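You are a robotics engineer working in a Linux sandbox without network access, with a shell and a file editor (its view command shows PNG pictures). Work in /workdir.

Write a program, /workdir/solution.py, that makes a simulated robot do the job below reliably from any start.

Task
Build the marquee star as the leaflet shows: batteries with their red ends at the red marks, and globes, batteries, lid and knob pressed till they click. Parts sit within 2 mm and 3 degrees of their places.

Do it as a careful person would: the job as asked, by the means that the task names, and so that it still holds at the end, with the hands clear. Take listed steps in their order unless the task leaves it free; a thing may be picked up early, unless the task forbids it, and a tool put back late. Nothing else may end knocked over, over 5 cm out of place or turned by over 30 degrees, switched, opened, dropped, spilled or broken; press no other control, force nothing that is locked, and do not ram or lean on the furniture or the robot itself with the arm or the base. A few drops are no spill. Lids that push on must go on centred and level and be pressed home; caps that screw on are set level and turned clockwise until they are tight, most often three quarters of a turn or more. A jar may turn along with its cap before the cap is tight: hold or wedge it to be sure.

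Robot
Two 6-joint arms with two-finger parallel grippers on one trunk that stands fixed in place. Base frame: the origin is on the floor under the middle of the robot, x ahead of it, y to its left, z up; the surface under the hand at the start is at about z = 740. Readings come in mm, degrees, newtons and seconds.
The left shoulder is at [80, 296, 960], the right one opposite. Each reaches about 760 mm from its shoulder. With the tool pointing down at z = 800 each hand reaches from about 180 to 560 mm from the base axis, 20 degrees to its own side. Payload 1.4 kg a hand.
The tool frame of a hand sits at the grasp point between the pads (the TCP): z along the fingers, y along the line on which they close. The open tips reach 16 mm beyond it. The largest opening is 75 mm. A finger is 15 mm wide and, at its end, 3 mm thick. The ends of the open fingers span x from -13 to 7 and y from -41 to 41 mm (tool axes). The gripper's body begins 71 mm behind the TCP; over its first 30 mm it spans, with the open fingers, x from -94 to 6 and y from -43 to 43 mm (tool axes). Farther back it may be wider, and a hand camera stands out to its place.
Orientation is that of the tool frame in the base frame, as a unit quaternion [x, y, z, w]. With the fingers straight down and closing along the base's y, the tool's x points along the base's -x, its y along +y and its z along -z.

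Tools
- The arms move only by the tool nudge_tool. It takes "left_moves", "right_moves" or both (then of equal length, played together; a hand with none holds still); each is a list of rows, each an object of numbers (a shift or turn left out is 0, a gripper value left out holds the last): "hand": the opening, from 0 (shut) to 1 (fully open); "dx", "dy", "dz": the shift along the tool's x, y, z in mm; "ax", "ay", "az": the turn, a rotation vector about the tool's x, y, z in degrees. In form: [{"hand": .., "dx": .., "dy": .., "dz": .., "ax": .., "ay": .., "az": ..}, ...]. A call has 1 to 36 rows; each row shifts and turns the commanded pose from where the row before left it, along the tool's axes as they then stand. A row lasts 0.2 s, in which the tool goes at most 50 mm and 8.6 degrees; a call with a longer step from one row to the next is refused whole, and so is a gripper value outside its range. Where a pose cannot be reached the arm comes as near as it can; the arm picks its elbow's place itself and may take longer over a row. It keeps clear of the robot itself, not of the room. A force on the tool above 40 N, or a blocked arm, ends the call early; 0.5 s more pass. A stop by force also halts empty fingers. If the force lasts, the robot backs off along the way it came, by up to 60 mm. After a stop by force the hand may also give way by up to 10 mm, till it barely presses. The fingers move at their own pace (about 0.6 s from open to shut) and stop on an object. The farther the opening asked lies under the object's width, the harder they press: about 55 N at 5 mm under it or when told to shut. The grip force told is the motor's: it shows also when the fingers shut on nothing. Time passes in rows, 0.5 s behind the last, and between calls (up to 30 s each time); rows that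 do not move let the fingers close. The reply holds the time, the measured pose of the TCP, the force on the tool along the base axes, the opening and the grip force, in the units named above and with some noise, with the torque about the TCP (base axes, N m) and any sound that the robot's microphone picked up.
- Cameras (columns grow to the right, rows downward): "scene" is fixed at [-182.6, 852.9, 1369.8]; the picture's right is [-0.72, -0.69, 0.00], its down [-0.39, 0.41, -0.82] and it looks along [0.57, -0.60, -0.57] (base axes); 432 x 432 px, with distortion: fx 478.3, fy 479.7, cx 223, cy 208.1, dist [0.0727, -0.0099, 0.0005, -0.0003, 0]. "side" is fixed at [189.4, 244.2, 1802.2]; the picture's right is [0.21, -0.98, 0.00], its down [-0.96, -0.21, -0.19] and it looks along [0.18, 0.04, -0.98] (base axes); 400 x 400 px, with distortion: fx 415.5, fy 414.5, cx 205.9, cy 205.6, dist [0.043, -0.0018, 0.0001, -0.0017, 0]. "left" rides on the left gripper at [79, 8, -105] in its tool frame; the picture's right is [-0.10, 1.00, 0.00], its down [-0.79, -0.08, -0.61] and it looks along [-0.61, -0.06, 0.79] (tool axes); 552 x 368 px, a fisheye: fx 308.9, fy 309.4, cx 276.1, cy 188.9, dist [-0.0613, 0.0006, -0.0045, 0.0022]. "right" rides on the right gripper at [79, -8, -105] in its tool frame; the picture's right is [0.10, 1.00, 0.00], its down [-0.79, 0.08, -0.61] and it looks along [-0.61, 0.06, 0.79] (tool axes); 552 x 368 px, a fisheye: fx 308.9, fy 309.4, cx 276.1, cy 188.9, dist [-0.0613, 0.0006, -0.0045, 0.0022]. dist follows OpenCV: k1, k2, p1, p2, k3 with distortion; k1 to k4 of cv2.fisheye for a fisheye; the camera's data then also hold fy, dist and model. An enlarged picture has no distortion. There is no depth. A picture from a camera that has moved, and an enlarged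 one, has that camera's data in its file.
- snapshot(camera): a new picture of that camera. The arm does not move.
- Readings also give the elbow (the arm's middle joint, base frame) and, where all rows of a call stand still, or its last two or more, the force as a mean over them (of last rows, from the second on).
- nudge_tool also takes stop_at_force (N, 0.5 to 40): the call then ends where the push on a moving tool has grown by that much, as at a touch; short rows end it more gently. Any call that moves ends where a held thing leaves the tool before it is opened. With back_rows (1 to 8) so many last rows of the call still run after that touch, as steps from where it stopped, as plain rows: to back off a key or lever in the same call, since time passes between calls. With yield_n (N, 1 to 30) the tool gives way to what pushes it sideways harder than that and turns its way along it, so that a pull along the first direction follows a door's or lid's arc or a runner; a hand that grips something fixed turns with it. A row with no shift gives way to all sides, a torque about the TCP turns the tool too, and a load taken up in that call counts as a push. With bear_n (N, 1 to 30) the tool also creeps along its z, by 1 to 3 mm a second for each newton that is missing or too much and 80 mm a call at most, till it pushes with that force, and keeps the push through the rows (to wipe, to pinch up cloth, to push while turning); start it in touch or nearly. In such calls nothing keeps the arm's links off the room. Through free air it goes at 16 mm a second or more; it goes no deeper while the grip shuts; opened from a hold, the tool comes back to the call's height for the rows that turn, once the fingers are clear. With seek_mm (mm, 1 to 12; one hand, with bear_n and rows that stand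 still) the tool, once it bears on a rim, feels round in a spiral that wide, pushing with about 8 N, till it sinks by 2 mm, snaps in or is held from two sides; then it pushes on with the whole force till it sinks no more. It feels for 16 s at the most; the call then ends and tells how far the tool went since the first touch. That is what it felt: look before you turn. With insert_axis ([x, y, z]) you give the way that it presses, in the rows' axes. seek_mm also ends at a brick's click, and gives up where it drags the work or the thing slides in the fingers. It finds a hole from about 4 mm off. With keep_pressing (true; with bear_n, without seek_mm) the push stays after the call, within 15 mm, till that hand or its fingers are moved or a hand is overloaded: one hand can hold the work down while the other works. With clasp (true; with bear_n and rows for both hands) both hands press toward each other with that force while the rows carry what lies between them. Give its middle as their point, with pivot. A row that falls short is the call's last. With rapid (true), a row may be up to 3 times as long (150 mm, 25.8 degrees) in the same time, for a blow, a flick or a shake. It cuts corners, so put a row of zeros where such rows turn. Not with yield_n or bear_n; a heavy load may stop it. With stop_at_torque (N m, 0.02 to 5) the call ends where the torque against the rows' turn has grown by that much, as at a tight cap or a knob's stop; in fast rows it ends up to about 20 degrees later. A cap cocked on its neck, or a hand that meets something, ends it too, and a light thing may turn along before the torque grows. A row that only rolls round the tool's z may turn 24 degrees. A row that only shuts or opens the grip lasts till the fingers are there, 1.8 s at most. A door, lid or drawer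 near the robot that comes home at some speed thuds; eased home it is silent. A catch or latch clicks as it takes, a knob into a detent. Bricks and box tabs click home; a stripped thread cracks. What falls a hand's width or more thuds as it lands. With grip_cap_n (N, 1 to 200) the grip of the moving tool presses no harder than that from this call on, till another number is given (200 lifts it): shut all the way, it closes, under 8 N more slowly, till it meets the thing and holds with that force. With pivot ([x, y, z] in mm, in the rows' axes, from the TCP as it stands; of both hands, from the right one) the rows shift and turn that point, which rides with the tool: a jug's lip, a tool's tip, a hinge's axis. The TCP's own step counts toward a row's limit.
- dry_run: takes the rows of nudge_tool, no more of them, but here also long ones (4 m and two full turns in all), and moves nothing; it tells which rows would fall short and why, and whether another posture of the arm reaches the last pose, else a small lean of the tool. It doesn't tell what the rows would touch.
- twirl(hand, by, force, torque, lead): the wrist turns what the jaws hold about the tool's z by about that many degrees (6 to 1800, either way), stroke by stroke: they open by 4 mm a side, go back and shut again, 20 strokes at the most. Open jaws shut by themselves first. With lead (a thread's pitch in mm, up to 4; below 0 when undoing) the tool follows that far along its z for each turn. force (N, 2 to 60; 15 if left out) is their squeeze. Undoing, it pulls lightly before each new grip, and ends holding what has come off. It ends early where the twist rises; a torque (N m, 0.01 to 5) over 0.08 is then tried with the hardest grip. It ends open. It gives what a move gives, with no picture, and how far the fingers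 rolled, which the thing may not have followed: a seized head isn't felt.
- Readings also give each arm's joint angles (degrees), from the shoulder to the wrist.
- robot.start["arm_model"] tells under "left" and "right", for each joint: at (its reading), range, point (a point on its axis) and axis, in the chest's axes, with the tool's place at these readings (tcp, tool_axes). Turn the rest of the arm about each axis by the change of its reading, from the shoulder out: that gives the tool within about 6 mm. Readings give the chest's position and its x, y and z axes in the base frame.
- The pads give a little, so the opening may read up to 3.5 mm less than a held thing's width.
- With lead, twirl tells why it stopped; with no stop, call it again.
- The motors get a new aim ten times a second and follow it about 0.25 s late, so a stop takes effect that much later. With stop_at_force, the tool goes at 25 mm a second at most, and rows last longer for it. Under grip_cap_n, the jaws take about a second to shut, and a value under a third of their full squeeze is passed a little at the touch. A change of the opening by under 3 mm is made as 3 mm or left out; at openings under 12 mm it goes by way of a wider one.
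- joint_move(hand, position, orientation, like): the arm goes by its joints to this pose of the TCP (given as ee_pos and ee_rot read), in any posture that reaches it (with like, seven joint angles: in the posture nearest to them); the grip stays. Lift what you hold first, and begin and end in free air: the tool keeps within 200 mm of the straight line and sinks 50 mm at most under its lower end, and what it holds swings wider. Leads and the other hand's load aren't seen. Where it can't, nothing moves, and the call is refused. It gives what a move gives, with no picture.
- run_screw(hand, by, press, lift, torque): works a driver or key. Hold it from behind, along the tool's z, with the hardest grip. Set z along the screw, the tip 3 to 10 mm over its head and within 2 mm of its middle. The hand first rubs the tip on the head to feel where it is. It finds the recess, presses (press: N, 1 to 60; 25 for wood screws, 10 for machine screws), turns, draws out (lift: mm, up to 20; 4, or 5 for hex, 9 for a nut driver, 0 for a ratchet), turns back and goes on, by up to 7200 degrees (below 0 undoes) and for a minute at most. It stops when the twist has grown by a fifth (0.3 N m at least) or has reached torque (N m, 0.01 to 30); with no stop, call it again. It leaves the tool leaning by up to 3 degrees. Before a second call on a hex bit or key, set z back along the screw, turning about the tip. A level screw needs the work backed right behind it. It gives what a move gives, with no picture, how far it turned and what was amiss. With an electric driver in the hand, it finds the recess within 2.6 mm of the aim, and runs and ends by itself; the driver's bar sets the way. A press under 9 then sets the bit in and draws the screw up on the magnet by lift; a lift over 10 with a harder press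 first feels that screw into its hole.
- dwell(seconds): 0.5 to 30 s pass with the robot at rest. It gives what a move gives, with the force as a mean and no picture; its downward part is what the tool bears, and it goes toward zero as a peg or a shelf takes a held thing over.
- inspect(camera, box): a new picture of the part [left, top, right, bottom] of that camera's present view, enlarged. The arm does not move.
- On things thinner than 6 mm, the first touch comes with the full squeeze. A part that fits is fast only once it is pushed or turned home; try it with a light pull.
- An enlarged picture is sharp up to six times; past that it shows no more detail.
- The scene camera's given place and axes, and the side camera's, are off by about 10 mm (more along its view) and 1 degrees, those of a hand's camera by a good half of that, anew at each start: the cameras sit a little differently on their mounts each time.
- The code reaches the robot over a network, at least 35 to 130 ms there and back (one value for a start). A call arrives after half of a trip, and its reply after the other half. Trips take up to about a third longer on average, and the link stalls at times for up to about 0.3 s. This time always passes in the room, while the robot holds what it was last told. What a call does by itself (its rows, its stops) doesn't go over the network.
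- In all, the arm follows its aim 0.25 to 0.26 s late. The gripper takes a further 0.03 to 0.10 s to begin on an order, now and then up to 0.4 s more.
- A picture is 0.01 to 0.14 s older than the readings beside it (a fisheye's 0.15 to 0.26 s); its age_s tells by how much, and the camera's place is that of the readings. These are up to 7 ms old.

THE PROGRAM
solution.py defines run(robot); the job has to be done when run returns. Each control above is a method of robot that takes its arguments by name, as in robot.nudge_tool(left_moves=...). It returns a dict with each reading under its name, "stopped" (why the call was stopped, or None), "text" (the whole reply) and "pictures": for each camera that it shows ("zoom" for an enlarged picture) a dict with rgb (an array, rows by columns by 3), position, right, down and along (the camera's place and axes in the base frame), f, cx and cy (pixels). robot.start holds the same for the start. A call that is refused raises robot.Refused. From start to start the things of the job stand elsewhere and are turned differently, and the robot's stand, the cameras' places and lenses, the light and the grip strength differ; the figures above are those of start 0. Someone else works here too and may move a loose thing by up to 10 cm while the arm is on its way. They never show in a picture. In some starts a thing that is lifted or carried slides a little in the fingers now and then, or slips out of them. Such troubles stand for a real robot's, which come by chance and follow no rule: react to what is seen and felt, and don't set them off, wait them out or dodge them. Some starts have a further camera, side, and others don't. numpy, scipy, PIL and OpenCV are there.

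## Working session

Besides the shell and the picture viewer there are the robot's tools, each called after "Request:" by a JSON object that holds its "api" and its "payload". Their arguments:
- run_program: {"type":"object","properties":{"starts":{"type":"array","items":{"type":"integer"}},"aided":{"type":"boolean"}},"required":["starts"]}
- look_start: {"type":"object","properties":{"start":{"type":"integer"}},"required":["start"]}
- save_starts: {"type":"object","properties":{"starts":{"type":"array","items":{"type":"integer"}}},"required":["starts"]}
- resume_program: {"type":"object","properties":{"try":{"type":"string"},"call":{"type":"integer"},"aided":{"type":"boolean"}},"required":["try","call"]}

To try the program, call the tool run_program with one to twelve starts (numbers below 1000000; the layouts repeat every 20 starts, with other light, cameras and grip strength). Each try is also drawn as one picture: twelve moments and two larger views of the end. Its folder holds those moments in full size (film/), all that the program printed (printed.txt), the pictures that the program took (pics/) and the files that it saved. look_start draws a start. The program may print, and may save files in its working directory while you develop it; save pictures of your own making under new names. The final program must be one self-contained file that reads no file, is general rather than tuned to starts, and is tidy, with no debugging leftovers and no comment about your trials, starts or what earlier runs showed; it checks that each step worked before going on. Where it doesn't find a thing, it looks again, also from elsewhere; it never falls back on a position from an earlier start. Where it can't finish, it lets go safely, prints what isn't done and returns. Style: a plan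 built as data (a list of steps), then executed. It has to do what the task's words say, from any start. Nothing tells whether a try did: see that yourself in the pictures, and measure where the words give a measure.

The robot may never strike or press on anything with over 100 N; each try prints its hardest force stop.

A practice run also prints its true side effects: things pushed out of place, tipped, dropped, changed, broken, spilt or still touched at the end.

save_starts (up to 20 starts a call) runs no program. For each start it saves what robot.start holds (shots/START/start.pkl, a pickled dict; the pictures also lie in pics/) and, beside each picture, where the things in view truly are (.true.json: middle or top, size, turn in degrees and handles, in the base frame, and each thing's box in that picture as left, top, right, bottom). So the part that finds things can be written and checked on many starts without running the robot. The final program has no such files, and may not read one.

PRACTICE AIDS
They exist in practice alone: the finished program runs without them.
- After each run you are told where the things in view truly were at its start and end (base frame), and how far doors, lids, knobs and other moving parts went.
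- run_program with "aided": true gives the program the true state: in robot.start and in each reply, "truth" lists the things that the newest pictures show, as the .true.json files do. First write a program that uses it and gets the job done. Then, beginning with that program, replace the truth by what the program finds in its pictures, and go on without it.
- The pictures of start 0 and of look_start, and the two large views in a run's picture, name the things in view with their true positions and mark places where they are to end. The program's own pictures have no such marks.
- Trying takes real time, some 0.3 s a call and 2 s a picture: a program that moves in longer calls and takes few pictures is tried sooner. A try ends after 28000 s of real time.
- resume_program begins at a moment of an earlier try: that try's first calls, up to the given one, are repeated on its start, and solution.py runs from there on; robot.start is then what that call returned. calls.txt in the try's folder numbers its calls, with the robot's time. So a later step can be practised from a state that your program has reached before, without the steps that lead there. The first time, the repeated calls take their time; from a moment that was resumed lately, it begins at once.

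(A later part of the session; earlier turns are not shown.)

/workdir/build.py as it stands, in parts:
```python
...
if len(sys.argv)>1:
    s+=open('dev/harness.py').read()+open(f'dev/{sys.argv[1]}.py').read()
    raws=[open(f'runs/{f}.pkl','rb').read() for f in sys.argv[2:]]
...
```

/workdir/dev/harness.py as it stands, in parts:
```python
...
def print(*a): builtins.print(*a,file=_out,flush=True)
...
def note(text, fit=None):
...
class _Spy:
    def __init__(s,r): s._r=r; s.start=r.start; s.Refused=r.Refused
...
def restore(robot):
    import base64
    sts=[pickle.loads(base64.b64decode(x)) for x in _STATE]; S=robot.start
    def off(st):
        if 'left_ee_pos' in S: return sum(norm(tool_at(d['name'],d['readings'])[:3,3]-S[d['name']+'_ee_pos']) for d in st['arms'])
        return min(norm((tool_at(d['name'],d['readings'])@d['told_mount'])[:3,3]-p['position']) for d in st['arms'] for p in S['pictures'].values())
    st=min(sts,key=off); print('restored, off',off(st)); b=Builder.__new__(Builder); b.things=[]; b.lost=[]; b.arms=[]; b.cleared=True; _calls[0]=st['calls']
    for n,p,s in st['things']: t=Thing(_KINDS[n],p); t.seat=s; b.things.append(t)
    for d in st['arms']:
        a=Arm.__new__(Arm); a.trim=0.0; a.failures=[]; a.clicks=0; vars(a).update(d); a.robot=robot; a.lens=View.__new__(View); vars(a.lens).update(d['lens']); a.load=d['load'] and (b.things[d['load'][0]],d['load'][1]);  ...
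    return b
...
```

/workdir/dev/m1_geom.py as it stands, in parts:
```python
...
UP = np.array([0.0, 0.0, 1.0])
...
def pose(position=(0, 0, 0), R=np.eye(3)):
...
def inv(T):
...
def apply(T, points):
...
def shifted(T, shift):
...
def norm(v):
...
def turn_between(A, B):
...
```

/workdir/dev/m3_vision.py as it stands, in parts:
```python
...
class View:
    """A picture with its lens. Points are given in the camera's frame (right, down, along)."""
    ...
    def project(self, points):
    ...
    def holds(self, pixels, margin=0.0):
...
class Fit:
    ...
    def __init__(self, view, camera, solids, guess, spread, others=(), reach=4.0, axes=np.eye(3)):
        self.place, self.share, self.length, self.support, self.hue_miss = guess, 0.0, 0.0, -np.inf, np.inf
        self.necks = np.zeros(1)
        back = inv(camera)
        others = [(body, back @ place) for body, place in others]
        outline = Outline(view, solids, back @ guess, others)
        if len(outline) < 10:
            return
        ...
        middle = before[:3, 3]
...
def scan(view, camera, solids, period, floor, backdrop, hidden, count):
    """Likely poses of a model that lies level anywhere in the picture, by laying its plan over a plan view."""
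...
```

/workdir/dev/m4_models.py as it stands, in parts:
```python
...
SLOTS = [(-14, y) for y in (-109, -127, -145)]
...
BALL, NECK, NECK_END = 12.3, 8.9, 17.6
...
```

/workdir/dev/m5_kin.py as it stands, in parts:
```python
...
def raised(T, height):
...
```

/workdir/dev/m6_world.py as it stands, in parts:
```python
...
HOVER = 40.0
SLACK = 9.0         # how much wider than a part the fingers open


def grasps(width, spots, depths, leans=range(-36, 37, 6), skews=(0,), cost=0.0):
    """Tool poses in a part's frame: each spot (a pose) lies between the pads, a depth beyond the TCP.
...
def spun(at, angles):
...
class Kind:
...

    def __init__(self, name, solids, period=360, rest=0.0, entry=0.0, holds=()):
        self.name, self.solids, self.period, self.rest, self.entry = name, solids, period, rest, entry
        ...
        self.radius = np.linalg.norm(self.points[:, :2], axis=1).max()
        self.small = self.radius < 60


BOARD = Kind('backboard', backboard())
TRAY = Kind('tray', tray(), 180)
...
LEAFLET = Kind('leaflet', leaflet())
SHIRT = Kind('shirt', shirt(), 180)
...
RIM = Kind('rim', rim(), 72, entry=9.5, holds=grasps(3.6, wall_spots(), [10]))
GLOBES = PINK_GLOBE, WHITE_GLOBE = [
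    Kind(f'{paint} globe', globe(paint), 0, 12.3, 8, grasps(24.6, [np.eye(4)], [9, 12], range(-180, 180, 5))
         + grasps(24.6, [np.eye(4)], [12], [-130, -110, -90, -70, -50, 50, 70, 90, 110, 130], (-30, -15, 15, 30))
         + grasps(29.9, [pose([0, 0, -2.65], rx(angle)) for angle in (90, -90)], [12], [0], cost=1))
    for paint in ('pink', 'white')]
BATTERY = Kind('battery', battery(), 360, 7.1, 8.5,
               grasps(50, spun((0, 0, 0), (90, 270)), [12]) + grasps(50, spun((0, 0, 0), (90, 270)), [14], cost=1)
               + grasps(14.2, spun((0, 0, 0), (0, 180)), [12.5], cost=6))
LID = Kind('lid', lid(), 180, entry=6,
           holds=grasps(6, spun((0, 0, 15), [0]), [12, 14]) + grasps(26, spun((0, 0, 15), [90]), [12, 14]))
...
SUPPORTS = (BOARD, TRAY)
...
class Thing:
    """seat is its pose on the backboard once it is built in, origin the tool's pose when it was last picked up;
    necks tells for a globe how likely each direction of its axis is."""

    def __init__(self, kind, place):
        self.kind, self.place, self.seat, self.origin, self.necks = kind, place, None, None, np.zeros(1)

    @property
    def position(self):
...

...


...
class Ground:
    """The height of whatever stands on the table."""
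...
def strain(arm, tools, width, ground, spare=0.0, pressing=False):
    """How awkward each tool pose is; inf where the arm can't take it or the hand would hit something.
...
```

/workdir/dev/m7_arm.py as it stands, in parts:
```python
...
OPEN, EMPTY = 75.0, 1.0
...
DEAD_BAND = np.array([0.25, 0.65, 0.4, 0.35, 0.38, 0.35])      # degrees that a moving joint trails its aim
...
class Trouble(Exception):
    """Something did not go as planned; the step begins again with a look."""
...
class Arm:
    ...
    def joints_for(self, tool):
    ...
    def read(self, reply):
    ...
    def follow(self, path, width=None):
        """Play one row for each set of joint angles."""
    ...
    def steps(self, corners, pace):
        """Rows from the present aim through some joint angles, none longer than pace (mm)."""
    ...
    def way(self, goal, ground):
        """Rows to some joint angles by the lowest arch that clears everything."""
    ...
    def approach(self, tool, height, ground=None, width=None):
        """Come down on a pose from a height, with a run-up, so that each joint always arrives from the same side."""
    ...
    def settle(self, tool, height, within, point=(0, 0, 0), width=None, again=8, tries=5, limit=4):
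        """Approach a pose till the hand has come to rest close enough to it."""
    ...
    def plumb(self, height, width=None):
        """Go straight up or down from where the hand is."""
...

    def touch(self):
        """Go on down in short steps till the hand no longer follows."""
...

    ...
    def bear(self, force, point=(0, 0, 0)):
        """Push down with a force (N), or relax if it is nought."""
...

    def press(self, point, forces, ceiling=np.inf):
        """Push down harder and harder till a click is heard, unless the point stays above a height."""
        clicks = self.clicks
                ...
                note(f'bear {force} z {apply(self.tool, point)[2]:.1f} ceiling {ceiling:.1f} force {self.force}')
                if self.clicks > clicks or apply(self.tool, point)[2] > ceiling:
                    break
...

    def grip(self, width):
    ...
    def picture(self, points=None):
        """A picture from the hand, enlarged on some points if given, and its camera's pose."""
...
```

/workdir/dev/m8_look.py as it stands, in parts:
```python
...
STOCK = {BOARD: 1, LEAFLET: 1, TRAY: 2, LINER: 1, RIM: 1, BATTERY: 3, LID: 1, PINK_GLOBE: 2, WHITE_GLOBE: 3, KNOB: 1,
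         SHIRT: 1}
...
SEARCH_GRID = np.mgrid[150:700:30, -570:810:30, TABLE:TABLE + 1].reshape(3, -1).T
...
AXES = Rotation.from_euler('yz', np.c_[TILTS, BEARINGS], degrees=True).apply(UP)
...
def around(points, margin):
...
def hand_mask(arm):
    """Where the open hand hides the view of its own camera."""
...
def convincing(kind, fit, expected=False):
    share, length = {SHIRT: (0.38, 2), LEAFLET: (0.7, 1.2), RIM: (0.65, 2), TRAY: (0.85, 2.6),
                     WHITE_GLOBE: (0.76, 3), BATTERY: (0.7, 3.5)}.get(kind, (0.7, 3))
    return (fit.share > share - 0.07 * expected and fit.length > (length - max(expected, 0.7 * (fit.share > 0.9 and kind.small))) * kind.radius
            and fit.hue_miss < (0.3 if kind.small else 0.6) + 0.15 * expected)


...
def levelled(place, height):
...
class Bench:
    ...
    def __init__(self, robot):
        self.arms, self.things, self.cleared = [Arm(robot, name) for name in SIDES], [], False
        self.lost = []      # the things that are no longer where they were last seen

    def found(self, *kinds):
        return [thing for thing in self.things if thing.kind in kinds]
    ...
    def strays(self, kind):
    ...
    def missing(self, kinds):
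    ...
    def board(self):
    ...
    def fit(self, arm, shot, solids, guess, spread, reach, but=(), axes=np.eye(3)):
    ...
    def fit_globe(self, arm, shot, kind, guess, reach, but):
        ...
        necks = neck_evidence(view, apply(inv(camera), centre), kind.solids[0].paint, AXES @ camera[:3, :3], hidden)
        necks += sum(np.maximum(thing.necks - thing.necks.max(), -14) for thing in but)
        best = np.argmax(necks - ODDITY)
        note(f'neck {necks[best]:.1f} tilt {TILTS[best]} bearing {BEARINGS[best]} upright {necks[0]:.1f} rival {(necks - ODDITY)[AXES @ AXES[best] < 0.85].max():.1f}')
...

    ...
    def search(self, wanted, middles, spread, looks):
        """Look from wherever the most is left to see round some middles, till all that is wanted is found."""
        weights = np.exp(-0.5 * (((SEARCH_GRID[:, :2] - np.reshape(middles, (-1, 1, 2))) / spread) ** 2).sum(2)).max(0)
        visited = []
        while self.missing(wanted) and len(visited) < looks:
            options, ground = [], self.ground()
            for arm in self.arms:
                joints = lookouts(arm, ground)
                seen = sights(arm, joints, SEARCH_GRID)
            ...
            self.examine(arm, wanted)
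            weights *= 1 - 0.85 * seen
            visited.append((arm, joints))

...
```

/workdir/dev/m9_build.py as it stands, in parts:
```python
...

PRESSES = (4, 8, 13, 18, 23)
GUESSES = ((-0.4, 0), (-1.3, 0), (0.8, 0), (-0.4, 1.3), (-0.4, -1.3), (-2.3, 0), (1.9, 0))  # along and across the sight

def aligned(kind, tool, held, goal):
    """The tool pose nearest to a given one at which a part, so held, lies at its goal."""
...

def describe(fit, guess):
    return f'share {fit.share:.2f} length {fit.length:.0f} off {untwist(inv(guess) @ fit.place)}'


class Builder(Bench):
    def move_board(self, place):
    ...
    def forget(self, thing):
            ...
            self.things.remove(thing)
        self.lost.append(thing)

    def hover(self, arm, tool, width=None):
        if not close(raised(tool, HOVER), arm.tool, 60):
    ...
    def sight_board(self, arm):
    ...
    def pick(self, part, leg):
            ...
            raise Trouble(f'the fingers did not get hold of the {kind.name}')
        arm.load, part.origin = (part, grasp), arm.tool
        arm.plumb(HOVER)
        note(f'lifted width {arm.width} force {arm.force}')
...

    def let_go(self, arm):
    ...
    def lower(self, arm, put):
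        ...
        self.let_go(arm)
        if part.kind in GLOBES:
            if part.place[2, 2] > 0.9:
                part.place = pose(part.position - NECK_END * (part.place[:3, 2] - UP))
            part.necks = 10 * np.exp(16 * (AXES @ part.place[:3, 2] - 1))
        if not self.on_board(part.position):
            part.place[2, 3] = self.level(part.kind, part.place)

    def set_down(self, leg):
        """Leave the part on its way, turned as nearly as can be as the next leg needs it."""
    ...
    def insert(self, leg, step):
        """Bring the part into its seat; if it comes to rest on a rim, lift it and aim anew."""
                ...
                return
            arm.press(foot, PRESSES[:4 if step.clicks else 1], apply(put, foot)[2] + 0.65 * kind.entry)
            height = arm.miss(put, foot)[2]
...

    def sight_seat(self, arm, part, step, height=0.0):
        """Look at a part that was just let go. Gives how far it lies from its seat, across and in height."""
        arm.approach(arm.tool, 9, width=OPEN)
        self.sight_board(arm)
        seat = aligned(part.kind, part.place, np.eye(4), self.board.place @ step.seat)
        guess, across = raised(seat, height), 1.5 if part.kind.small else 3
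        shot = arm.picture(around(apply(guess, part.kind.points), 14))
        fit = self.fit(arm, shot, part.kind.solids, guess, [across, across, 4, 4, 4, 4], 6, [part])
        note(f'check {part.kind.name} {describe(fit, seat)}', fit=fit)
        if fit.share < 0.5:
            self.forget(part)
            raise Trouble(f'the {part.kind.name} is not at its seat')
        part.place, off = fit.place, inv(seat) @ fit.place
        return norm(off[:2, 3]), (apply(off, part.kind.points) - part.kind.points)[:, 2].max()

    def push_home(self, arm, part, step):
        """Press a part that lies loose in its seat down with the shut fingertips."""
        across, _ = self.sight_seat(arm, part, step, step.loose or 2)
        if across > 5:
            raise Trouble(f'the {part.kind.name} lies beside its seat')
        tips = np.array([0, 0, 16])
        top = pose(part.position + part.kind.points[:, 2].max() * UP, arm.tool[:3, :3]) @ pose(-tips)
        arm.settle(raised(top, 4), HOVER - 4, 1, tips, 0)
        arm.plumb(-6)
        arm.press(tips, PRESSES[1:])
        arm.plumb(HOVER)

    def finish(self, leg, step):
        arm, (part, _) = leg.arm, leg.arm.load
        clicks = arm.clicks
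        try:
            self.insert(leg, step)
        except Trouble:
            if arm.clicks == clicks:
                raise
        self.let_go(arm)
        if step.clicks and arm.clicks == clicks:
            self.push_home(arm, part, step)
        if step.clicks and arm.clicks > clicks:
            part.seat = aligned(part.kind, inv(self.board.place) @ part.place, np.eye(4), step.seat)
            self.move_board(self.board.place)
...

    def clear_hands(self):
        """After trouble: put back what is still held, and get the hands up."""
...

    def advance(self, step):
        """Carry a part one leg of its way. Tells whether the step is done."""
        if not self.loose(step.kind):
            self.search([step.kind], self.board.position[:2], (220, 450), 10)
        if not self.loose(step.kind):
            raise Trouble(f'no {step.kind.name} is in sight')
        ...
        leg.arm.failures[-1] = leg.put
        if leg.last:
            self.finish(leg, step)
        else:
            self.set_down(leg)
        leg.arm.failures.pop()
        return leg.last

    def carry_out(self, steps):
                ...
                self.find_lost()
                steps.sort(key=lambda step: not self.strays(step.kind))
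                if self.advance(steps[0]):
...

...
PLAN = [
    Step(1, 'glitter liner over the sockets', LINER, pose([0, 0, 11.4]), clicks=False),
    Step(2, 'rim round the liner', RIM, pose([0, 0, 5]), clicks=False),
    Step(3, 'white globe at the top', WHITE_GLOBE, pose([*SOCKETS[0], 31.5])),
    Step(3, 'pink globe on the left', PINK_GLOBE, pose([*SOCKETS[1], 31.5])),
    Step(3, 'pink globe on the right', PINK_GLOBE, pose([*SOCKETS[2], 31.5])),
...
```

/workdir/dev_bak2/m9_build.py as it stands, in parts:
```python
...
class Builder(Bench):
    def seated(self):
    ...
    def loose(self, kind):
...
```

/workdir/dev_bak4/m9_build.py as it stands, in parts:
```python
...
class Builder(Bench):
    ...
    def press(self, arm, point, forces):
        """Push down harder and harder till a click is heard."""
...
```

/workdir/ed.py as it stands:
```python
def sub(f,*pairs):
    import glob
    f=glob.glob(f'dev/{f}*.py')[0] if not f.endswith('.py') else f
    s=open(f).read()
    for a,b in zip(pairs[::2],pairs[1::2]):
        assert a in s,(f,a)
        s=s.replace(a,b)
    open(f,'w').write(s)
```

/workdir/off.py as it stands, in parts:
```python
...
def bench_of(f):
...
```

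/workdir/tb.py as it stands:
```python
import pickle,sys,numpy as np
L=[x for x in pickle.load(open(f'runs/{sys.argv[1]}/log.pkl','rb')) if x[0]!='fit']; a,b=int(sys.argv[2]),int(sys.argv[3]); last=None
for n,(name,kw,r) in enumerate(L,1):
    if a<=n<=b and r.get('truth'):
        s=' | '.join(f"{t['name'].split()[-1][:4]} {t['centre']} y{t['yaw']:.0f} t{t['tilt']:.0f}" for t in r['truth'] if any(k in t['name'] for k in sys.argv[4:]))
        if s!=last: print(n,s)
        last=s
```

View /workdir/runs/029_start16/film.png

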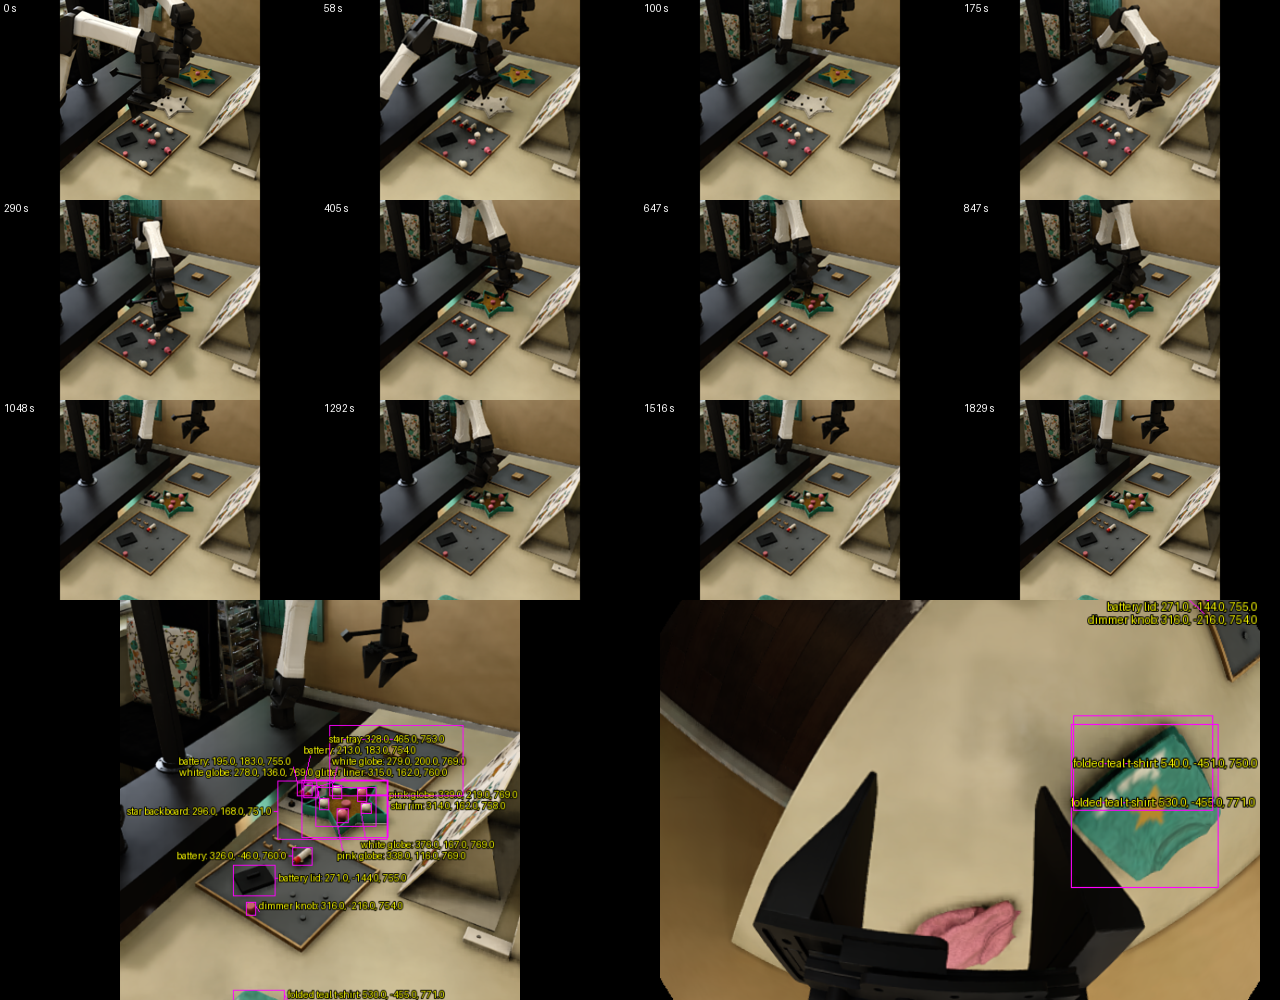

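```bash
cd /workdir && python3 ins.py 029 'batte' | awk '$1==13||$1==16||$1==17' | cut -c1-170; echo; sed -n '/DONE 5/,/DONE 6/p' runs/029_start15/out.txt | grep "confirm" | awk '{print}' | grep "at \[ *6[0-9][0-9].* -1[3-9]" | cut -c1-150; grep -c "look from" runs/029_start15/out.txt; python3 tb.py 029_start15 1 560 "white globe" | grep -o "glob \[6[0-9.]*, -1[0-9., ]*\] y[-0-9]* t[0-9]*" | uniq -c;  sed -n '/DONE 9/,/DONE 10/p' runs/029_start13/out.txt | grep -v "confirm.*False.*share 0.[0-5]" | cut -c1-170 | head -24; python3 tb.py 029_start13 1 500 lid | head; sed -n '/DONE 0/,/DONE 1/p' runs/029_start11/out.txt | cut -c1-170 | head -9
```

```text
 13  359 batte l w50 c4.5 R222 r-4 t-5 d[-0.3 -0.3 7.6] chk 0.95 0.1 -0.9 7.9 1.2 -1.3 -0.6 8:7.8 SNAP 13:3.2
 13  384 batte l w50 c5.0 R236 r0 t-0 d[-0.8 -0.3 8.1] chk 0.97 0.1 -0.8 7.2 -0.3 -1.1 -0.5 8:6.0 SNAP 13:3.2
 13  421 batte l w50 c5.2 R214 r-11 t-14 d[-0.1 0.2 8.2] chk 0.98 0.1 -0.5 7.2 -0.3 -0.9 0.1 8:7.0 SNAP 13:2.9
 16  321 batte l w50 c6.6 R182 r-15 t-11 d[-0.2 0.3 8.5] chk 0.89 0.3 -0.2 6.9 -0.1 -1.9 -0.5 8:6.4 SNAP 13:1.6
 16  346 batte l w50 c7.9 R194 r-9 t-7 d[0.3 -0.7 7.9] chk 0.96 0.2 -0.2 7.5 -0.2 -2.5 -1.0 8:6.5 SNAP 13:1.3
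 17  360 batte l w50 c0.8 R215 r-1 t-0 d[0.3 -0.3 7.7] chk 0.93 0.2 0.2 7.7 0.3 -1.8 -1.2 SNAP 8:2.6
 17  383 batte l w50 c0.8 R232 r0 t-0 d[-1.3 -0.2 8.5] chk 0.94 0.2 -0.8 7.1 -0.1 -1.0 -0.4 8:6.2 SNAP 13:1.7
 17  407 batte l w50 c2.0 R198 r-6 t-1 d[0.0 -0.4 8.7] chk 0.95 0.2 -0.2 7.6 -0.4 -1.4 -0.6 8:6.9 SNAP 13:2.2

 505 1128.7 confirm white globe True share 0.91 length 92 hue 0.05 at [ 627.58 -163.35  754.66] [f186]
45
     49 glob [631.0, -160.0, 752.0] y-173 t90
      1 glob [631.0, -160.0, 752.0] y-172 t90
      1 glob [630.0, -161.0, 788.0] y-172 t90
 444 1129.2 DONE 9 lower battery
 445 1130.2 CHECKPOINT c10
 445 1130.2 LEG battery lid: left cost 13.8 last False w 26 take [414.39 768.09 766.93] z [ 0.05  0.51 -0.86] put [463.89 311.13 766.33] z [ 0.29 -0.51 -0.81]
 447 1137.7 sight lid share 0.55 length 220 off [-10.2    5.12   3.76   1.43   3.6    4.69] at [405.53 779.9  742.99] axis [0.04 0.06 1.  ] error -3.0 hue 0.41 [f138]
 447 1137.7 sight lid share 0.56 length 219 off [-10.26   5.34   0.89   1.6    3.62   4.69] at [405.56 779.87 740.11] axis [0.04 0.06 1.  ] error -0.1 hue 0.41 [f139]
battery lid: the lid is not where it was
 452 1142.3 look from left [282.29 686.3  849.67] for ['lid']
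 457 1148.6 look from left [404.21 593.97 850.94] for ['lid']
 460 1152.6 look from left [284.69 691.29 849.7 ] for ['lid']
 464 1156.8 look from left [405.96 588.72 852.32] for ['lid']
 469 1164.8 look from left [283.83 688.64 844.67] for ['lid']
 471 1164.8 confirm lid False share 0.60 length 193 hue 0.41 at [307.28 783.43 739.72] [f152]
 474 1169.7 look from left [416.64 432.64 846.26] for ['lid']
 478 1176.0 look from left [250.86 628.71 854.37] for ['lid']
 483 1181.0 look from left [479.75 454.65 842.47] for ['lid']
 487 1181.0 confirm lid False share 0.63 length 179 hue 0.39 at [459.52 392.26 745.46] [f162]
 488 1186.5 look from left [343.32 196.92 847.16] for ['lid']
 490 1186.5 confirm lid True share 0.99 length 198 hue 0.14 at [ 315.33 -187.06  747.15] [f163]
 490 1186.5 LEG battery lid: right cost 0.4 last True w 6 take [ 315.61 -191.33  772.77] z [-0.01  0.19 -0.98] put [218.47 140.53 784.6 ] z [-0.02  0.2  -0.98]
 493 1198.4 sight lid share 0.89 length 151 off [ 4.55  1.42 -1.78 -0.14 -0.01 -0.1 ] at [ 314.01 -184.65  744.17] axis [0.01 0.01 1.  ] error 1.8 hue 0.04 [f164]
 493 1198.4 take changes by [-4.44  1.51  0.89  0.16 -0.01  0.07] cost 3.2
 494 1202.0    settle 0 [-0.27 -0.26  0.44] turn 0.36
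 495 1203.8 gripped width 5.0 for 6 miss [-0.02 -0.55  0.38] force [-0.62 -0.33  2.  ]
 496 1206.4 lifted width 5.0 force [ 0.4 -0.4 -0.8]
1 lid [314.0, -186.0, 755.0] y-91 t0
496 lid [314.0, -186.0, 796.0] y-91 t0
497 lid [220.0, 142.0, 809.0] y-88 t1
500 lid [220.0, 143.0, 775.0] y-87 t1
 127  256.8 DONE 0 glitter liner over the sockets
 128  258.1 CHECKPOINT c1
 128  258.1 LEG rim round the liner: left cost 0.0 last True w 3.6 take [432.4  432.8  776.59] z [-0.01  0.01 -1.  ] put [415.05 106.   774.08] z [-0.  0. -1.]
 130  263.0 sight rim share 0.10 length 834 off [ 6.33 -2.07 -0.18 -0.07 -0.16  0.03] at [424.88 366.89 745.77] axis [ 0.   -0.01  1.  ] error 0.2 hue 0.84 [f060]
rim round the liner: the rim is not where it was
 132  263.0 confirm rim True share 0.89 length 669 hue 0.32 at [449.67 371.99 745.38] [f061]
 132  263.0 LEG rim round the liner: left cost 0.0 last True w 3.6 take [400.24 327.51 775.76] z [-0.    0.01 -1.  ] put [415.05 106.   774.08] z [-0.  0. -1.]
 134  270.1 sight rim share 0.90 length 761 off [-0.18 -0.04 -0.39 -0.07  0.09 -0.02] at [449.31 372.38 745.61] axis [ 0.   -0.01  1.  ] error 0.4 hue 0.25 [f062]
 134  270.1 take changes by [-0.01  0.15 -0.14 -0.08  0.08  0.02] cost 3.0
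```

```bash
cd /workdir && cat > t.py <<'E'
exec(open('off.py').read())
run='029_start15'; L=[x for x in pickle.load(open(f'runs/{run}/log.pkl','rb')) if x[0]!='fit']
b=bench_of(run+'/c6'); G=np.array([629,-160,752.3]); ims=[]; last=None
for n,(name,kw,r) in enumerate(L,1):
    if name=='nudge_tool': last=r
    if name=='snapshot' and last and 30<n<506:
        arm=[a for a in b.arms if a.name==kw['camera']][0]; arm.trim=0; arm.read(last); pic=r['pictures'][arm.name]
        view=View(dict(pic,rgb=cv2.imdecode(pic['jpg'],1))); c=apply(inv(arm.camera),G); u=view.project(c)
        if not view.holds(u,8) or hand_mask(arm)[int(u[1]),int(u[0])] or norm(c)>420: continue
        cands=scan(view,arm.camera,WHITE_GLOBE.solids[:1],0,752.3,'table',hand_mask(arm),200)
        rank=[(i,round(float(s),2)) for i,(s,p) in enumerate(cands) if norm(p[:2,3]-G[:2])<12]
        f=b.fit(arm,(view,arm.camera),WHITE_GLOBE.solids[:1],cands[rank[0][0]][1] if rank else pose(G),[5,5,3,.75,.75,10],5)
        print(n,arm.name,'dist %.0f'%norm(c),u,rank,'14th %.2f'%cands[min(13,len(cands)-1)][0],'share %.2f len %.0f hue %.2f'%(f.share,f.length,f.hue_miss))
        im=np.pad(view.image,((40,40),(40,40),(0,0)))[int(u[1]):int(u[1])+80,int(u[0]):int(u[0])+80]; ims.append(cv2.resize(im[:,:,::-1].astype(np.uint8),(240,240),interpolation=cv2.INTER_CUBIC))
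ims=ims[:10]+[cv2.resize(cv2.imread(f'runs/029_start13/f{k:03d}.jpg'),(240,240)) for k in (138,)]+[cv2.resize(cv2.imread(f'runs/029_start15/f186.jpg'),(240,240))]
while len(ims)%6: ims.append(0*ims[0])
cv2.imwrite('v/a.png',np.vstack([np.hstack(ims[i:i+6]) for i in range(0,len(ims),6)]))
E
python3 t.py; grep "confirm lid True" runs/029_start13/out.txt
```

```text
346 right dist 281 [418.2  224.67] [(25, 0.36)] 14th 0.42 share 0.57 len 77 hue 0.02
398 right dist 386 [432.77 188.11] [(2, 0.64)] 14th 0.43 share 0.53 len 96 hue 0.02
431 right dist 319 [401.09 205.93] [(84, 0.29)] 14th 0.43 share 0.56 len 67 hue 0.04
504 right dist 388 [432.78 189.51] [(1, 0.64)] 14th 0.42 share 0.78 len 91 hue 0.02
  48  111.1 confirm lid True share 0.76 length 200 hue 0.28 at [416.37 776.64 738.35] [f026]
 490 1186.5 confirm lid True share 0.99 length 198 hue 0.14 at [ 315.33 -187.06  747.15] [f163]
```

View /workdir/v/a.png

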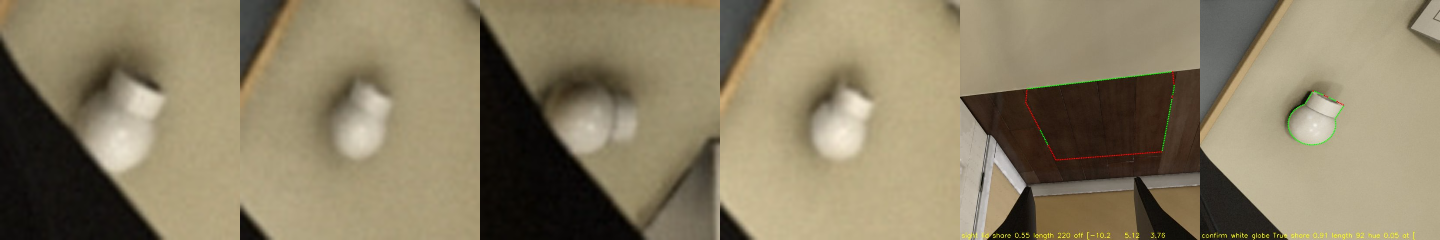

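```bash
cd /workdir && for k in lid knob battery "white globe" "pink globe"; do echo "$k:"; grep -h "confirm $k True\|sight $k" runs/02[789]*/out.txt | sed 's/.*\(confirm\|sight\).*share \([0-9.]*\) length \([0-9]*\).*hue \([0-9.]*\).*/\1 \2 \3 \4/' | sort -k2,2n | head -9 | tr '\n' ';'; echo;  grep -h "confirm $k True\|sight $k" runs/02[789]*/out.txt | sed 's/.*\(confirm\|sight\).*share \([0-9.]*\) length \([0-9]*\).*hue \([0-9.]*\).*/\1 \2 \3 \4/' | sort -k4,4nr | head -6 | tr '\n' ';'; echo; done; sed -n '/DONE 5/,/DONE 6/p' runs/029_start15/out.txt | grep -c "confirm white globe False"
```

```text
lid:
sight 0.55 220 0.41;sight 0.56 219 0.41;sight 0.71 233 0.06;confirm 0.74 205 0.18;confirm 0.76 200 0.28;confirm 0.80 163 0.12;confirm 0.80 254 0.07;sight 0.83 233 0.06;sight 0.84 234 0.07;
sight 0.55 220 0.41;sight 0.56 219 0.41;confirm 0.76 200 0.28;confirm 0.74 205 0.18;confirm 1.00 168 0.16;confirm 0.99 198 0.14;
knob:
confirm 0.81 44 0.18;confirm 0.85 70 0.11;confirm 0.93 68 0.11;confirm 0.94 42 0.08;confirm 0.96 42 0.12;confirm 0.96 68 0.09;sight 0.96 39 0.11;sight 0.97 45 0.13;confirm 0.98 40 0.11;
sight 1.00 41 0.22;confirm 1.00 42 0.21;confirm 1.00 42 0.21;sight 0.99 69 0.19;confirm 0.81 44 0.18;confirm 1.00 39 0.18;
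battery:
sight 0.30 122 0.09;sight 0.79 139 0.24;confirm 0.80 124 0.13;confirm 0.80 78 0.04;confirm 0.81 140 0.11;sight 0.81 137 0.18;sight 0.81 138 0.23;confirm 0.82 120 0.12;confirm 0.82 140 0.11;
sight 0.79 139 0.24;sight 0.81 138 0.23;sight 0.93 138 0.22;sight 0.95 139 0.22;sight 0.96 140 0.21;confirm 0.97 134 0.20;
white globe:
sight 0.14 85 0.08;sight 0.45 62 0.16;sight 0.77 76 0.09;sight 0.77 80 0.04;confirm 0.78 91 0.04;confirm 0.80 90 0.11;confirm 0.80 96 0.02;sight 0.80 89 0.07;sight 0.80 90 0.07;
sight 1.00 82 0.25;sight 0.93 82 0.24;sight 1.00 80 0.24;sight 1.00 80 0.24;sight 1.00 82 0.24;sight 1.00 82 0.24;
pink globe:
sight 0.10 83 0.45;sight 0.55 87 0.12;sight 0.56 87 0.08;sight 0.56 89 0.10;sight 0.57 87 0.10;sight 0.62 66 0.13;sight 0.64 67 0.08;sight 0.64 70 0.09;sight 0.71 60 0.14;
sight 0.10 83 0.45;sight 1.00 82 0.24;confirm 1.00 91 0.22;sight 0.80 79 0.21;sight 0.81 79 0.21;sight 0.92 86 0.21;
72
```

```bash
cd /workdir && cp -r dev dev_bak6 && python3 - <<'E'
exec(open('ed.py').read())
sub('m8','''    share, length = {SHIRT: (0.38, 2), LEAFLET: (0.7, 1.2), RIM: (0.65, 2), TRAY: (0.85, 2.6),
                     WHITE_GLOBE: (0.76, 3), BATTERY: (0.7, 3.5)}.get(kind, (0.7, 3))
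    return (fit.share > share - 0.07 * expected and fit.length > (length - max(expected, 0.7 * (fit.share > 0.9 and kind.small))) * kind.radius
            and fit.hue_miss < (0.3 if kind.small else 0.6) + 0.15 * expected)
''','''    """Whether enough of a thing's outline was seen, well enough and in its colour. Less will do where it is expected."""
    share, length = {SHIRT: (0.38, 2), LEAFLET: (0.7, 1.2), RIM: (0.65, 2), TRAY: (0.85, 2.6),
                     WHITE_GLOBE: (0.76, 3), BATTERY: (0.7, 3.5)}.get(kind, (0.7, 3))
    length -= max(expected, 0.7 * (kind.small and fit.share > 0.9))
    tint = 0.24 if kind is LID else 0.3 if kind.small else 0.6
    return fit.share > share - 0.07 * expected and fit.length > length * kind.radius and fit.hue_miss < tint + 0.15 * expected
''',
'''        self.lost = []      # the things that are no longer where they were last seen
''','''        self.lost = []      # the things that are no longer where they were last seen
        self.unsearched = {kind: np.ones(len(SEARCH_GRID)) for kind in STOCK}
''',
'''        weights = np.exp(-0.5 * (((SEARCH_GRID[:, :2] - np.reshape(middles, (-1, 1, 2))) / spread) ** 2).sum(2)).max(0)
''','''        likely = np.exp(-0.5 * (((SEARCH_GRID[:, :2] - np.reshape(middles, (-1, 1, 2))) / spread) ** 2).sum(2)).max(0)
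''',
'''            options, ground = [], self.ground()
''','''            options, ground = [], self.ground()
            weights = likely * np.max([self.unsearched[kind] for kind in self.missing(wanted)], 0)
''',
'''            weights *= 1 - 0.85 * seen
''','''            for kind in wanted:
                self.unsearched[kind] *= 1 - 0.85 * seen
''')
sub('m6','''    def __init__(self, name, solids, period=360, rest=0.0, entry=0.0, holds=()):''','''    def __init__(self, name, solids, period=360, rest=0.0, entry=0.0, holds=()):''',
'''        self.small = self.radius < 60
''','''        self.small = self.radius < 60
        top = spun((0, 0, self.points[:, 2].max()), (90, 270))
        self.pushes = np.array([tool for _, tool, _ in grasps(0, top, [TIP[2]])])
''',
'''SLACK = 9.0         # how much wider than a part the fingers open
''','''SLACK = 9.0         # how much wider than a part the fingers open
TIP = np.array([0, 0, 16.0])
''',
'''    necks tells for a globe how likely each direction of its axis is."""
''','''    necks tells for a globe how likely each direction of its axis is, pushed how often it was pushed in vain."""
''',
'''kind, place, None, None, np.zeros(1)
''','''kind, place, None, None, np.zeros(1)
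        self.pushed = 0
''')
sub('m7','''    def press(self, point, forces, ceiling=np.inf):
        """Push down harder and harder till a click is heard, unless the point stays above a height."""''',
'''    def press(self, point, forces, floor=-np.inf, ceiling=np.inf):
        """Push down harder and harder till a click is heard, as long as the point stays between two heights."""''',
'''self.clicks > clicks or apply(self.tool, point)[2] > ceiling:''','''self.clicks > clicks or not floor < apply(self.tool, point)[2] < ceiling:''',
'''    def touch(self):''','''    def slide(self, shift):
        goal = self.joints_for(shifted(self.tool, shift))
        goal += DEAD_BAND * np.sign(goal - self.joints)
        self.follow([*self.steps([goal], 4), goal])
        self.bear(0)

    def touch(self):''')
s=open('dev/m9_build.py').read()
a=s.index('    def sight_seat('); b=s.index('    def clear_hands(')
s=s[:a]+'''    def sight_seat(self, arm, part, step, height=0.0):
        """Look at a part that was let go at its seat. Gives how far it lies from that, across and in height."""
        self.sight_board(arm)
        seat = aligned(part.kind, part.place, np.eye(4), self.board.place @ step.seat)
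        guess, across = raised(seat, height), 1.5 if part.kind.small else 3
        shot = arm.picture(around(apply(guess, part.kind.points), 14))
        fit = self.fit(arm, shot, part.kind.solids, guess, [across, across, 4, 4, 4, 4], 6, [part])
        note(f'check {part.kind.name} {describe(fit, seat)}', fit=fit)
        if fit.share < 0.5:
            self.forget(part)
            raise Trouble(f'the {part.kind.name} is not at its seat')
        part.place, off = fit.place, inv(seat) @ fit.place
        return norm(off[:2, 3]), (apply(off, part.kind.points) - part.kind.points)[:, 2].max()

    def mark_home(self, part, step):
        part.seat = aligned(part.kind, inv(self.board.place) @ part.place, np.eye(4), step.seat)
        self.move_board(self.board.place)

    def lodged(self, step):
        """The part that lies loose in a step's seat and is worth a push, if there is one."""
        for part in self.loose(step.kind) if step.clicks else []:
            seat = aligned(part.kind, part.place, np.eye(4), self.board.place @ step.seat)
            if part.pushed < 4 and norm((part.position - seat[:3, 3])[:2]) < 5 and turn_between(seat, part.place) < 20:
                return part

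    def push_home(self, part, step):
        """Press on a part with the shut fingertips, as plumb as can be. Tells whether it is home."""
        kind, seat, ground = part.kind, self.board.place @ step.seat, Ground([t for t in self.things if t is not part])
        tools = (seat @ kind.twins[:, None] @ kind.pushes).reshape(-1, 4, 4)
        arm, tool = easiest(self.arms, tools, 0, ground, 100 * (1 + tools[:, 2, 2]))
        part.pushed, clicks, rise = part.pushed + 1, arm.clicks, np.clip(part.position[2] - seat[2, 3], 0, kind.entry)
        self.hover(arm, raised(tool, rise), OPEN)
        across, height = self.sight_seat(arm, part, step, rise)
        if across > 5:
            raise Trouble(f'the {kind.name} lies beside its seat')
        if part.pushed == 1 or across > 2 or height > 1.5:
            top = shifted(tool, part.position - seat[:3, 3])
            arm.settle(raised(top, 4), HOVER - 4, 1, TIP, 0)
            arm.plumb(-6)
            arm.press(TIP, PRESSES[1:], floor=apply(top, TIP)[2] - height - 5)
            arm.plumb(HOVER)
            if arm.clicks == clicks:
                return False
        self.mark_home(part, step)
        return True

    def finish(self, leg, step):
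        """Put the held part in and let it go. Tells whether it is home; if not, it may yet be pushed there."""
        arm, (part, _) = leg.arm, leg.arm.load
        clicks = arm.clicks
        try:
            self.insert(leg, step)
        except Trouble:
            if arm.clicks == clicks:
                raise
        self.let_go(arm)
        if step.clicks:
            if arm.clicks > clicks:
                self.mark_home(part, step)
            return arm.clicks > clicks
        arm.approach(arm.tool, 9, width=OPEN)
        across, height = self.sight_seat(arm, part, step)
        if across > 2 or height > 4:
            raise Trouble(f'the {part.kind.name} lies {across:.1f} mm beside and {height:.1f} mm above its seat')
        part.seat = levelled(inv(self.board.place) @ part.place, step.seat[2, 3])
        return True

    def make_room(self, lack):
        """Draw the backboard away from the robot's stand, by the globe that is farthest from it."""
        globe = max((t for t in self.seated() if t.kind in GLOBES), key=lambda t: t.position[0])
        ground, shift = Ground([t for t in self.things if t is not globe]), np.array([lack, 0, 0])
        tools = (globe.place @ globe.kind.twins[:, None] @ globe.kind.grasps[globe.kind.widths == 2 * BALL]).reshape(-1, 4, 4)
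        arm, tool = easiest(self.arms, tools, 2 * BALL + SLACK, ground)
        grasp = inv(self.board.place) @ tool
        self.hover(arm, tool, OPEN)
        self.sight_board(arm)
        arm.settle(self.board.place @ grasp, HOVER, 1.5, (0, 0, 12), 2 * BALL + SLACK, again=12)
        arm.grip(0)
        start = arm.tool[:3, 3]
        if abs(arm.width + 1 - 2 * BALL) < 3.5:
            arm.slide(shift)
        self.move_board(shifted(self.board.place, (arm.tool[:3, 3] - start) * [1, 1, 0]))
        note(f'drawn by {arm.tool[:3, 3] - start} for {lack:.0f}')
        self.let_go(arm)
        self.hover(arm, self.board.place @ grasp, OPEN)
        self.sight_board(arm)

'''+s[b:]
open('dev/m9_build.py','w').write(s)
sub('m9','''PRESSES[:4 if step.clicks else 1], apply(put, foot)[2] + 0.65 * kind.entry)''','''PRESSES[:4 if step.clicks else 1], ceiling=apply(put, foot)[2] + 0.65 * kind.entry)''',
'''        arm.load, part.origin = (part, grasp), arm.tool
''','''        arm.load, part.origin, part.pushed = (part, grasp), arm.tool, 0
''',
'''        """Carry a part one leg of its way. Tells whether the step is done."""
        if not self.loose(step.kind):
            self.search([step.kind], self.board.position[:2], (220, 450), 10)
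''','''        """Take a step's part one leg further on its way. Tells whether the step is done."""
        if self.lodged(step):
            return self.push_home(self.lodged(step), step)
        lack = ELBOW_ROOM - apply(self.board.place, [*SLOTS[2], 0])[0]
        if step.kind is BATTERY and lack > 9:
            self.make_room(lack)
            return False
        if not self.loose(step.kind):
            self.search([step.kind], [support.position[:2] for support in self.found(*SUPPORTS)], (170, 200), 10)
''',
'''        if leg.last:
            self.finish(leg, step)
        else:
            self.set_down(leg)
        leg.arm.failures.pop()
        return leg.last
''','''        done = self.finish(leg, step) if leg.last else self.set_down(leg)
        leg.arm.failures.pop()
        return bool(done)
''',
'''steps.sort(key=lambda step: not self.strays(step.kind))''','''steps.sort(key=lambda step: (not self.lodged(step), not self.strays(step.kind)))''',
'''        self.lost.append(thing)
''','''        self.lost.append(thing)
        self.unsearched[thing.kind][:] = 1
''',
'''PRESSES = (4, 8, 13, 18, 23)
''','''ELBOW_ROOM = 208.0      # how far ahead of the robot the lowest slot must lie for the hand and its camera
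PRESSES = (4, 8, 13, 18, 23)
''',
'''def describe(fit, guess):''','''def easiest(arms, tools, width, ground, extra=0.0):
    """The arm and the tool pose, out of many, that cost the least."""
    costs = np.array([strain(arm, tools, width, ground, 0, True) + extra
                      + np.abs(arm.joints_for(tools) - arm.joints).max(1) / 50 for arm in arms])
    if np.isinf(costs.min()):
        raise Trouble('no hand can get there')
    a, best = np.unravel_index(costs.argmin(), costs.shape)
    return arms[a], tools[best]


def describe(fit, guess):''')
sub('dev/harness.py',"b.cleared=True; _calls","b.cleared=True; b.unsearched={k:np.ones(len(SEARCH_GRID)) for k in STOCK}; _calls")
sub('off.py',"b.cleared=True\n","b.cleared=True; b.unsearched={k:np.ones(len(SEARCH_GRID)) for k in STOCK}\n")
E
python3 build.py x1 029_start16/c7 029_start12/c9
```

```text
029_start16/c7 resume at call 321
029_start12/c9 resume at call 368
2011 lines
```

```bash
cd /workdir && python3 - <<'E'
exec(open('ed.py').read())
sub('m9','''        arm, tool = easiest(self.arms, tools, 0, ground, 100 * (1 + tools[:, 2, 2]))
        part.pushed, clicks, rise = part.pushed + 1, arm.clicks, np.clip(part.position[2] - seat[2, 3], 0, kind.entry)
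''','''        part.pushed += 1
        arm, tool = easiest(self.arms, tools, 0, ground, 100 * (1 + tools[:, 2, 2]))
        clicks, rise = arm.clicks, np.clip(part.position[2] - seat[2, 3], 0, kind.entry)
''',
'''part.origin, part.pushed = (part, grasp), arm.tool, 0''','''part.origin, part.pushed, part.necks = (part, grasp), arm.tool, 0, None''',
'''        if part.kind in GLOBES:
            if part.place[2, 2] > 0.9:
                part.place = pose(part.position - NECK_END * (part.place[:3, 2] - UP))
            part.necks = 10 * np.exp(16 * (AXES @ part.place[:3, 2] - 1))
''','''        if part.kind in GLOBES and part.place[2, 2] > 0.9:
            part.place = pose(part.position - NECK_END * (part.place[:3, 2] - UP))
''')
sub('m6','''kind, place, None, None, np.zeros(1)
        self.pushed = 0
''','''kind, place, None, None, None
        self.pushed = 0
''','necks tells for a globe how likely each direction of its axis is,','necks tells for a globe what the pictures show for each direction of its axis,')
sub('m3','self.necks = np.zeros(1)','self.necks = None')
sub('m8','''        necks += sum(np.maximum(thing.necks - thing.necks.max(), -14) for thing in but)
''','''        for known in but:
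            earlier = 10 * np.exp(16 * (AXES @ known.place[:3, 2] - 1)) if known.necks is None else known.necks
            necks += np.maximum(earlier - earlier.max(), -14)
''')
E
cat > t.py <<'E'
exec(open('off.py').read())
for f in ('029_start16/c7','029_start12/c9','028_start2/c9','029_start13/c9'):
    b=bench_of(f)
    for a in b.arms: a.failures=[]; a.trim=0
    t=time.time()
    globe = max((t for t in b.seated() if t.kind in GLOBES), key=lambda t: t.position[0])
    tools = (globe.place @ globe.kind.twins[:, None] @ globe.kind.grasps[globe.kind.widths == 2 * BALL]).reshape(-1, 4, 4)
    arm,tool=easiest(b.arms,tools,2*BALL+SLACK,Ground([t for t in b.things if t is not globe])); print(f,'drag',arm.name,tool[:3,3],tool[:3,2],tool[:3,0],time.time()-t)
    if '16' in f: b.move_board(shifted(b.board.place,[29,0,0]))
    for step in PLAN[6:]:
        kind=step.kind; tools=(b.board.place@step.seat@kind.twins[:,None]@kind.pushes).reshape(-1,4,4)
        g=Ground([t for t in b.things if t.seat is None or norm(t.seat[:3,3]-step.seat[:3,3])>3])
        arm,tool=easiest(b.arms,tools,0,g,100*(1+tools[:,2,2])); print('   ',step.title,arm.name,tool[:3,3],tool[:3,2],tool[:3,0],strain(arm,tool[None],0,g,0,True))
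E
python3 t.py; python3 build.py x1
```

```text
029_start16/c7 drag left [376.87 167.89 782.14] [-0.01  0.   -1.  ] [-0.16  0.99  0.  ] 0.21478986740112305
    white globe at the lower right left [307.98 137.18 799.22] [-0.01  0.   -1.  ] [-0.63  0.77  0.01] [0.04]
    middle battery left [228.31 183.85 777.47] [-0.22  0.   -0.98] [-0.98  0.01  0.22] [2.35]
    upper battery left [246.31 183.65 777.31] [-0.22  0.   -0.98] [-0.98  0.01  0.22] [0.15]
    lower battery left [210.31 184.05 777.62] [-0.22  0.   -0.98] [-0.98  0.01  0.22] [2.17]
    battery lid left [226.77 183.84 790.14] [-0.11  0.   -0.99] [-0.99  0.01  0.11] [0.18]
    dimmer knob left [224.58 123.97 783.31] [-0.01  0.   -1.  ] [-0.16  0.99  0.  ] [0.07]
029_start12/c9 drag left [551.08 265.01 782.82] [ 0.01 -0.26 -0.97] [-0.04  0.97 -0.26] 0.1347043514251709
    white globe at the lower right left [452.43 233.78 799.65] [-0.  0. -1.] [-0.85  0.53  0.  ] [0.01]
    middle battery left [370.83 282.64 777.76] [-0.  0. -1.] [-1.    0.04  0.  ] [0.34]
    upper battery left [388.82 281.98 777.72] [-0.  0. -1.] [-1.    0.04  0.  ] [0.18]
    lower battery left [352.84 283.31 777.81] [-0.  0. -1.] [-1.    0.04  0.  ] [0.33]
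    battery lid left [370.85 282.61 790.16] [-0.  0. -1.] [-1.    0.04  0.  ] [0.02]
    dimmer knob left [368.81 222.76 783.2 ] [-0.  0. -1.] [-1.    0.04  0.  ] [0.02]
028_start2/c9 drag left [537.65  92.35 782.49] [-0.   -0.42 -0.91] [-0.    0.91 -0.42] 0.1538550853729248
    white globe at the lower right left [438.02  62.29 799.84] [-0.    0.01 -1.  ] [-0.69 -0.72 -0.  ] [0.06]
    middle battery left [358.06 113.91 778.2 ] [-0.    0.01 -1.  ] [-1.    0.07  0.  ] [0.34]
    upper battery left [376.02 112.66 778.16] [-0.    0.01 -1.  ] [-1.    0.07  0.  ] [0.27]
    lower battery left [340.11 115.17 778.25] [-0.    0.01 -1.  ] [-1.    0.07  0.  ] [0.3]
    battery lid left [358.08 113.81 790.6 ] [-0.    0.01 -1.  ] [-1.    0.07  0.  ] [0.07]
    dimmer knob right [354.09  54.1  783.32] [-0.    0.01 -1.  ] [-0.83  0.56  0.01] [0.05]
029_start13/c9 drag left [400.91 137.79 783.51] [-0.01 -0.01 -1.  ] [-0.27  0.96 -0.  ] 0.16336607933044434
    white globe at the lower right left [304.9  101.65 800.63] [-0.01 -0.01 -1.  ] [-0.92 -0.39  0.01] [0.02]
    middle battery left [221.09 143.45 778.68] [-0.11 -0.01 -0.99] [-0.99 -0.05  0.11] [1.67]
    upper battery left [239.07 144.28 778.56] [-0.11 -0.01 -0.99] [-0.99 -0.05  0.11] [0.07]
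    lower battery left [201.44 142.54 778.9 ] [-0.01 -0.01 -1.  ] [-1.   -0.05  0.01] [3.42]
    battery lid left [221.17 143.51 791.08] [-0.11 -0.01 -0.99] [-0.99 -0.05  0.11] [0.81]
    dimmer knob left [222.43  83.57 784.66] [-0.01 -0.01 -1.  ] [-0.68  0.74  0.  ] [0.07]
2012 lines
```

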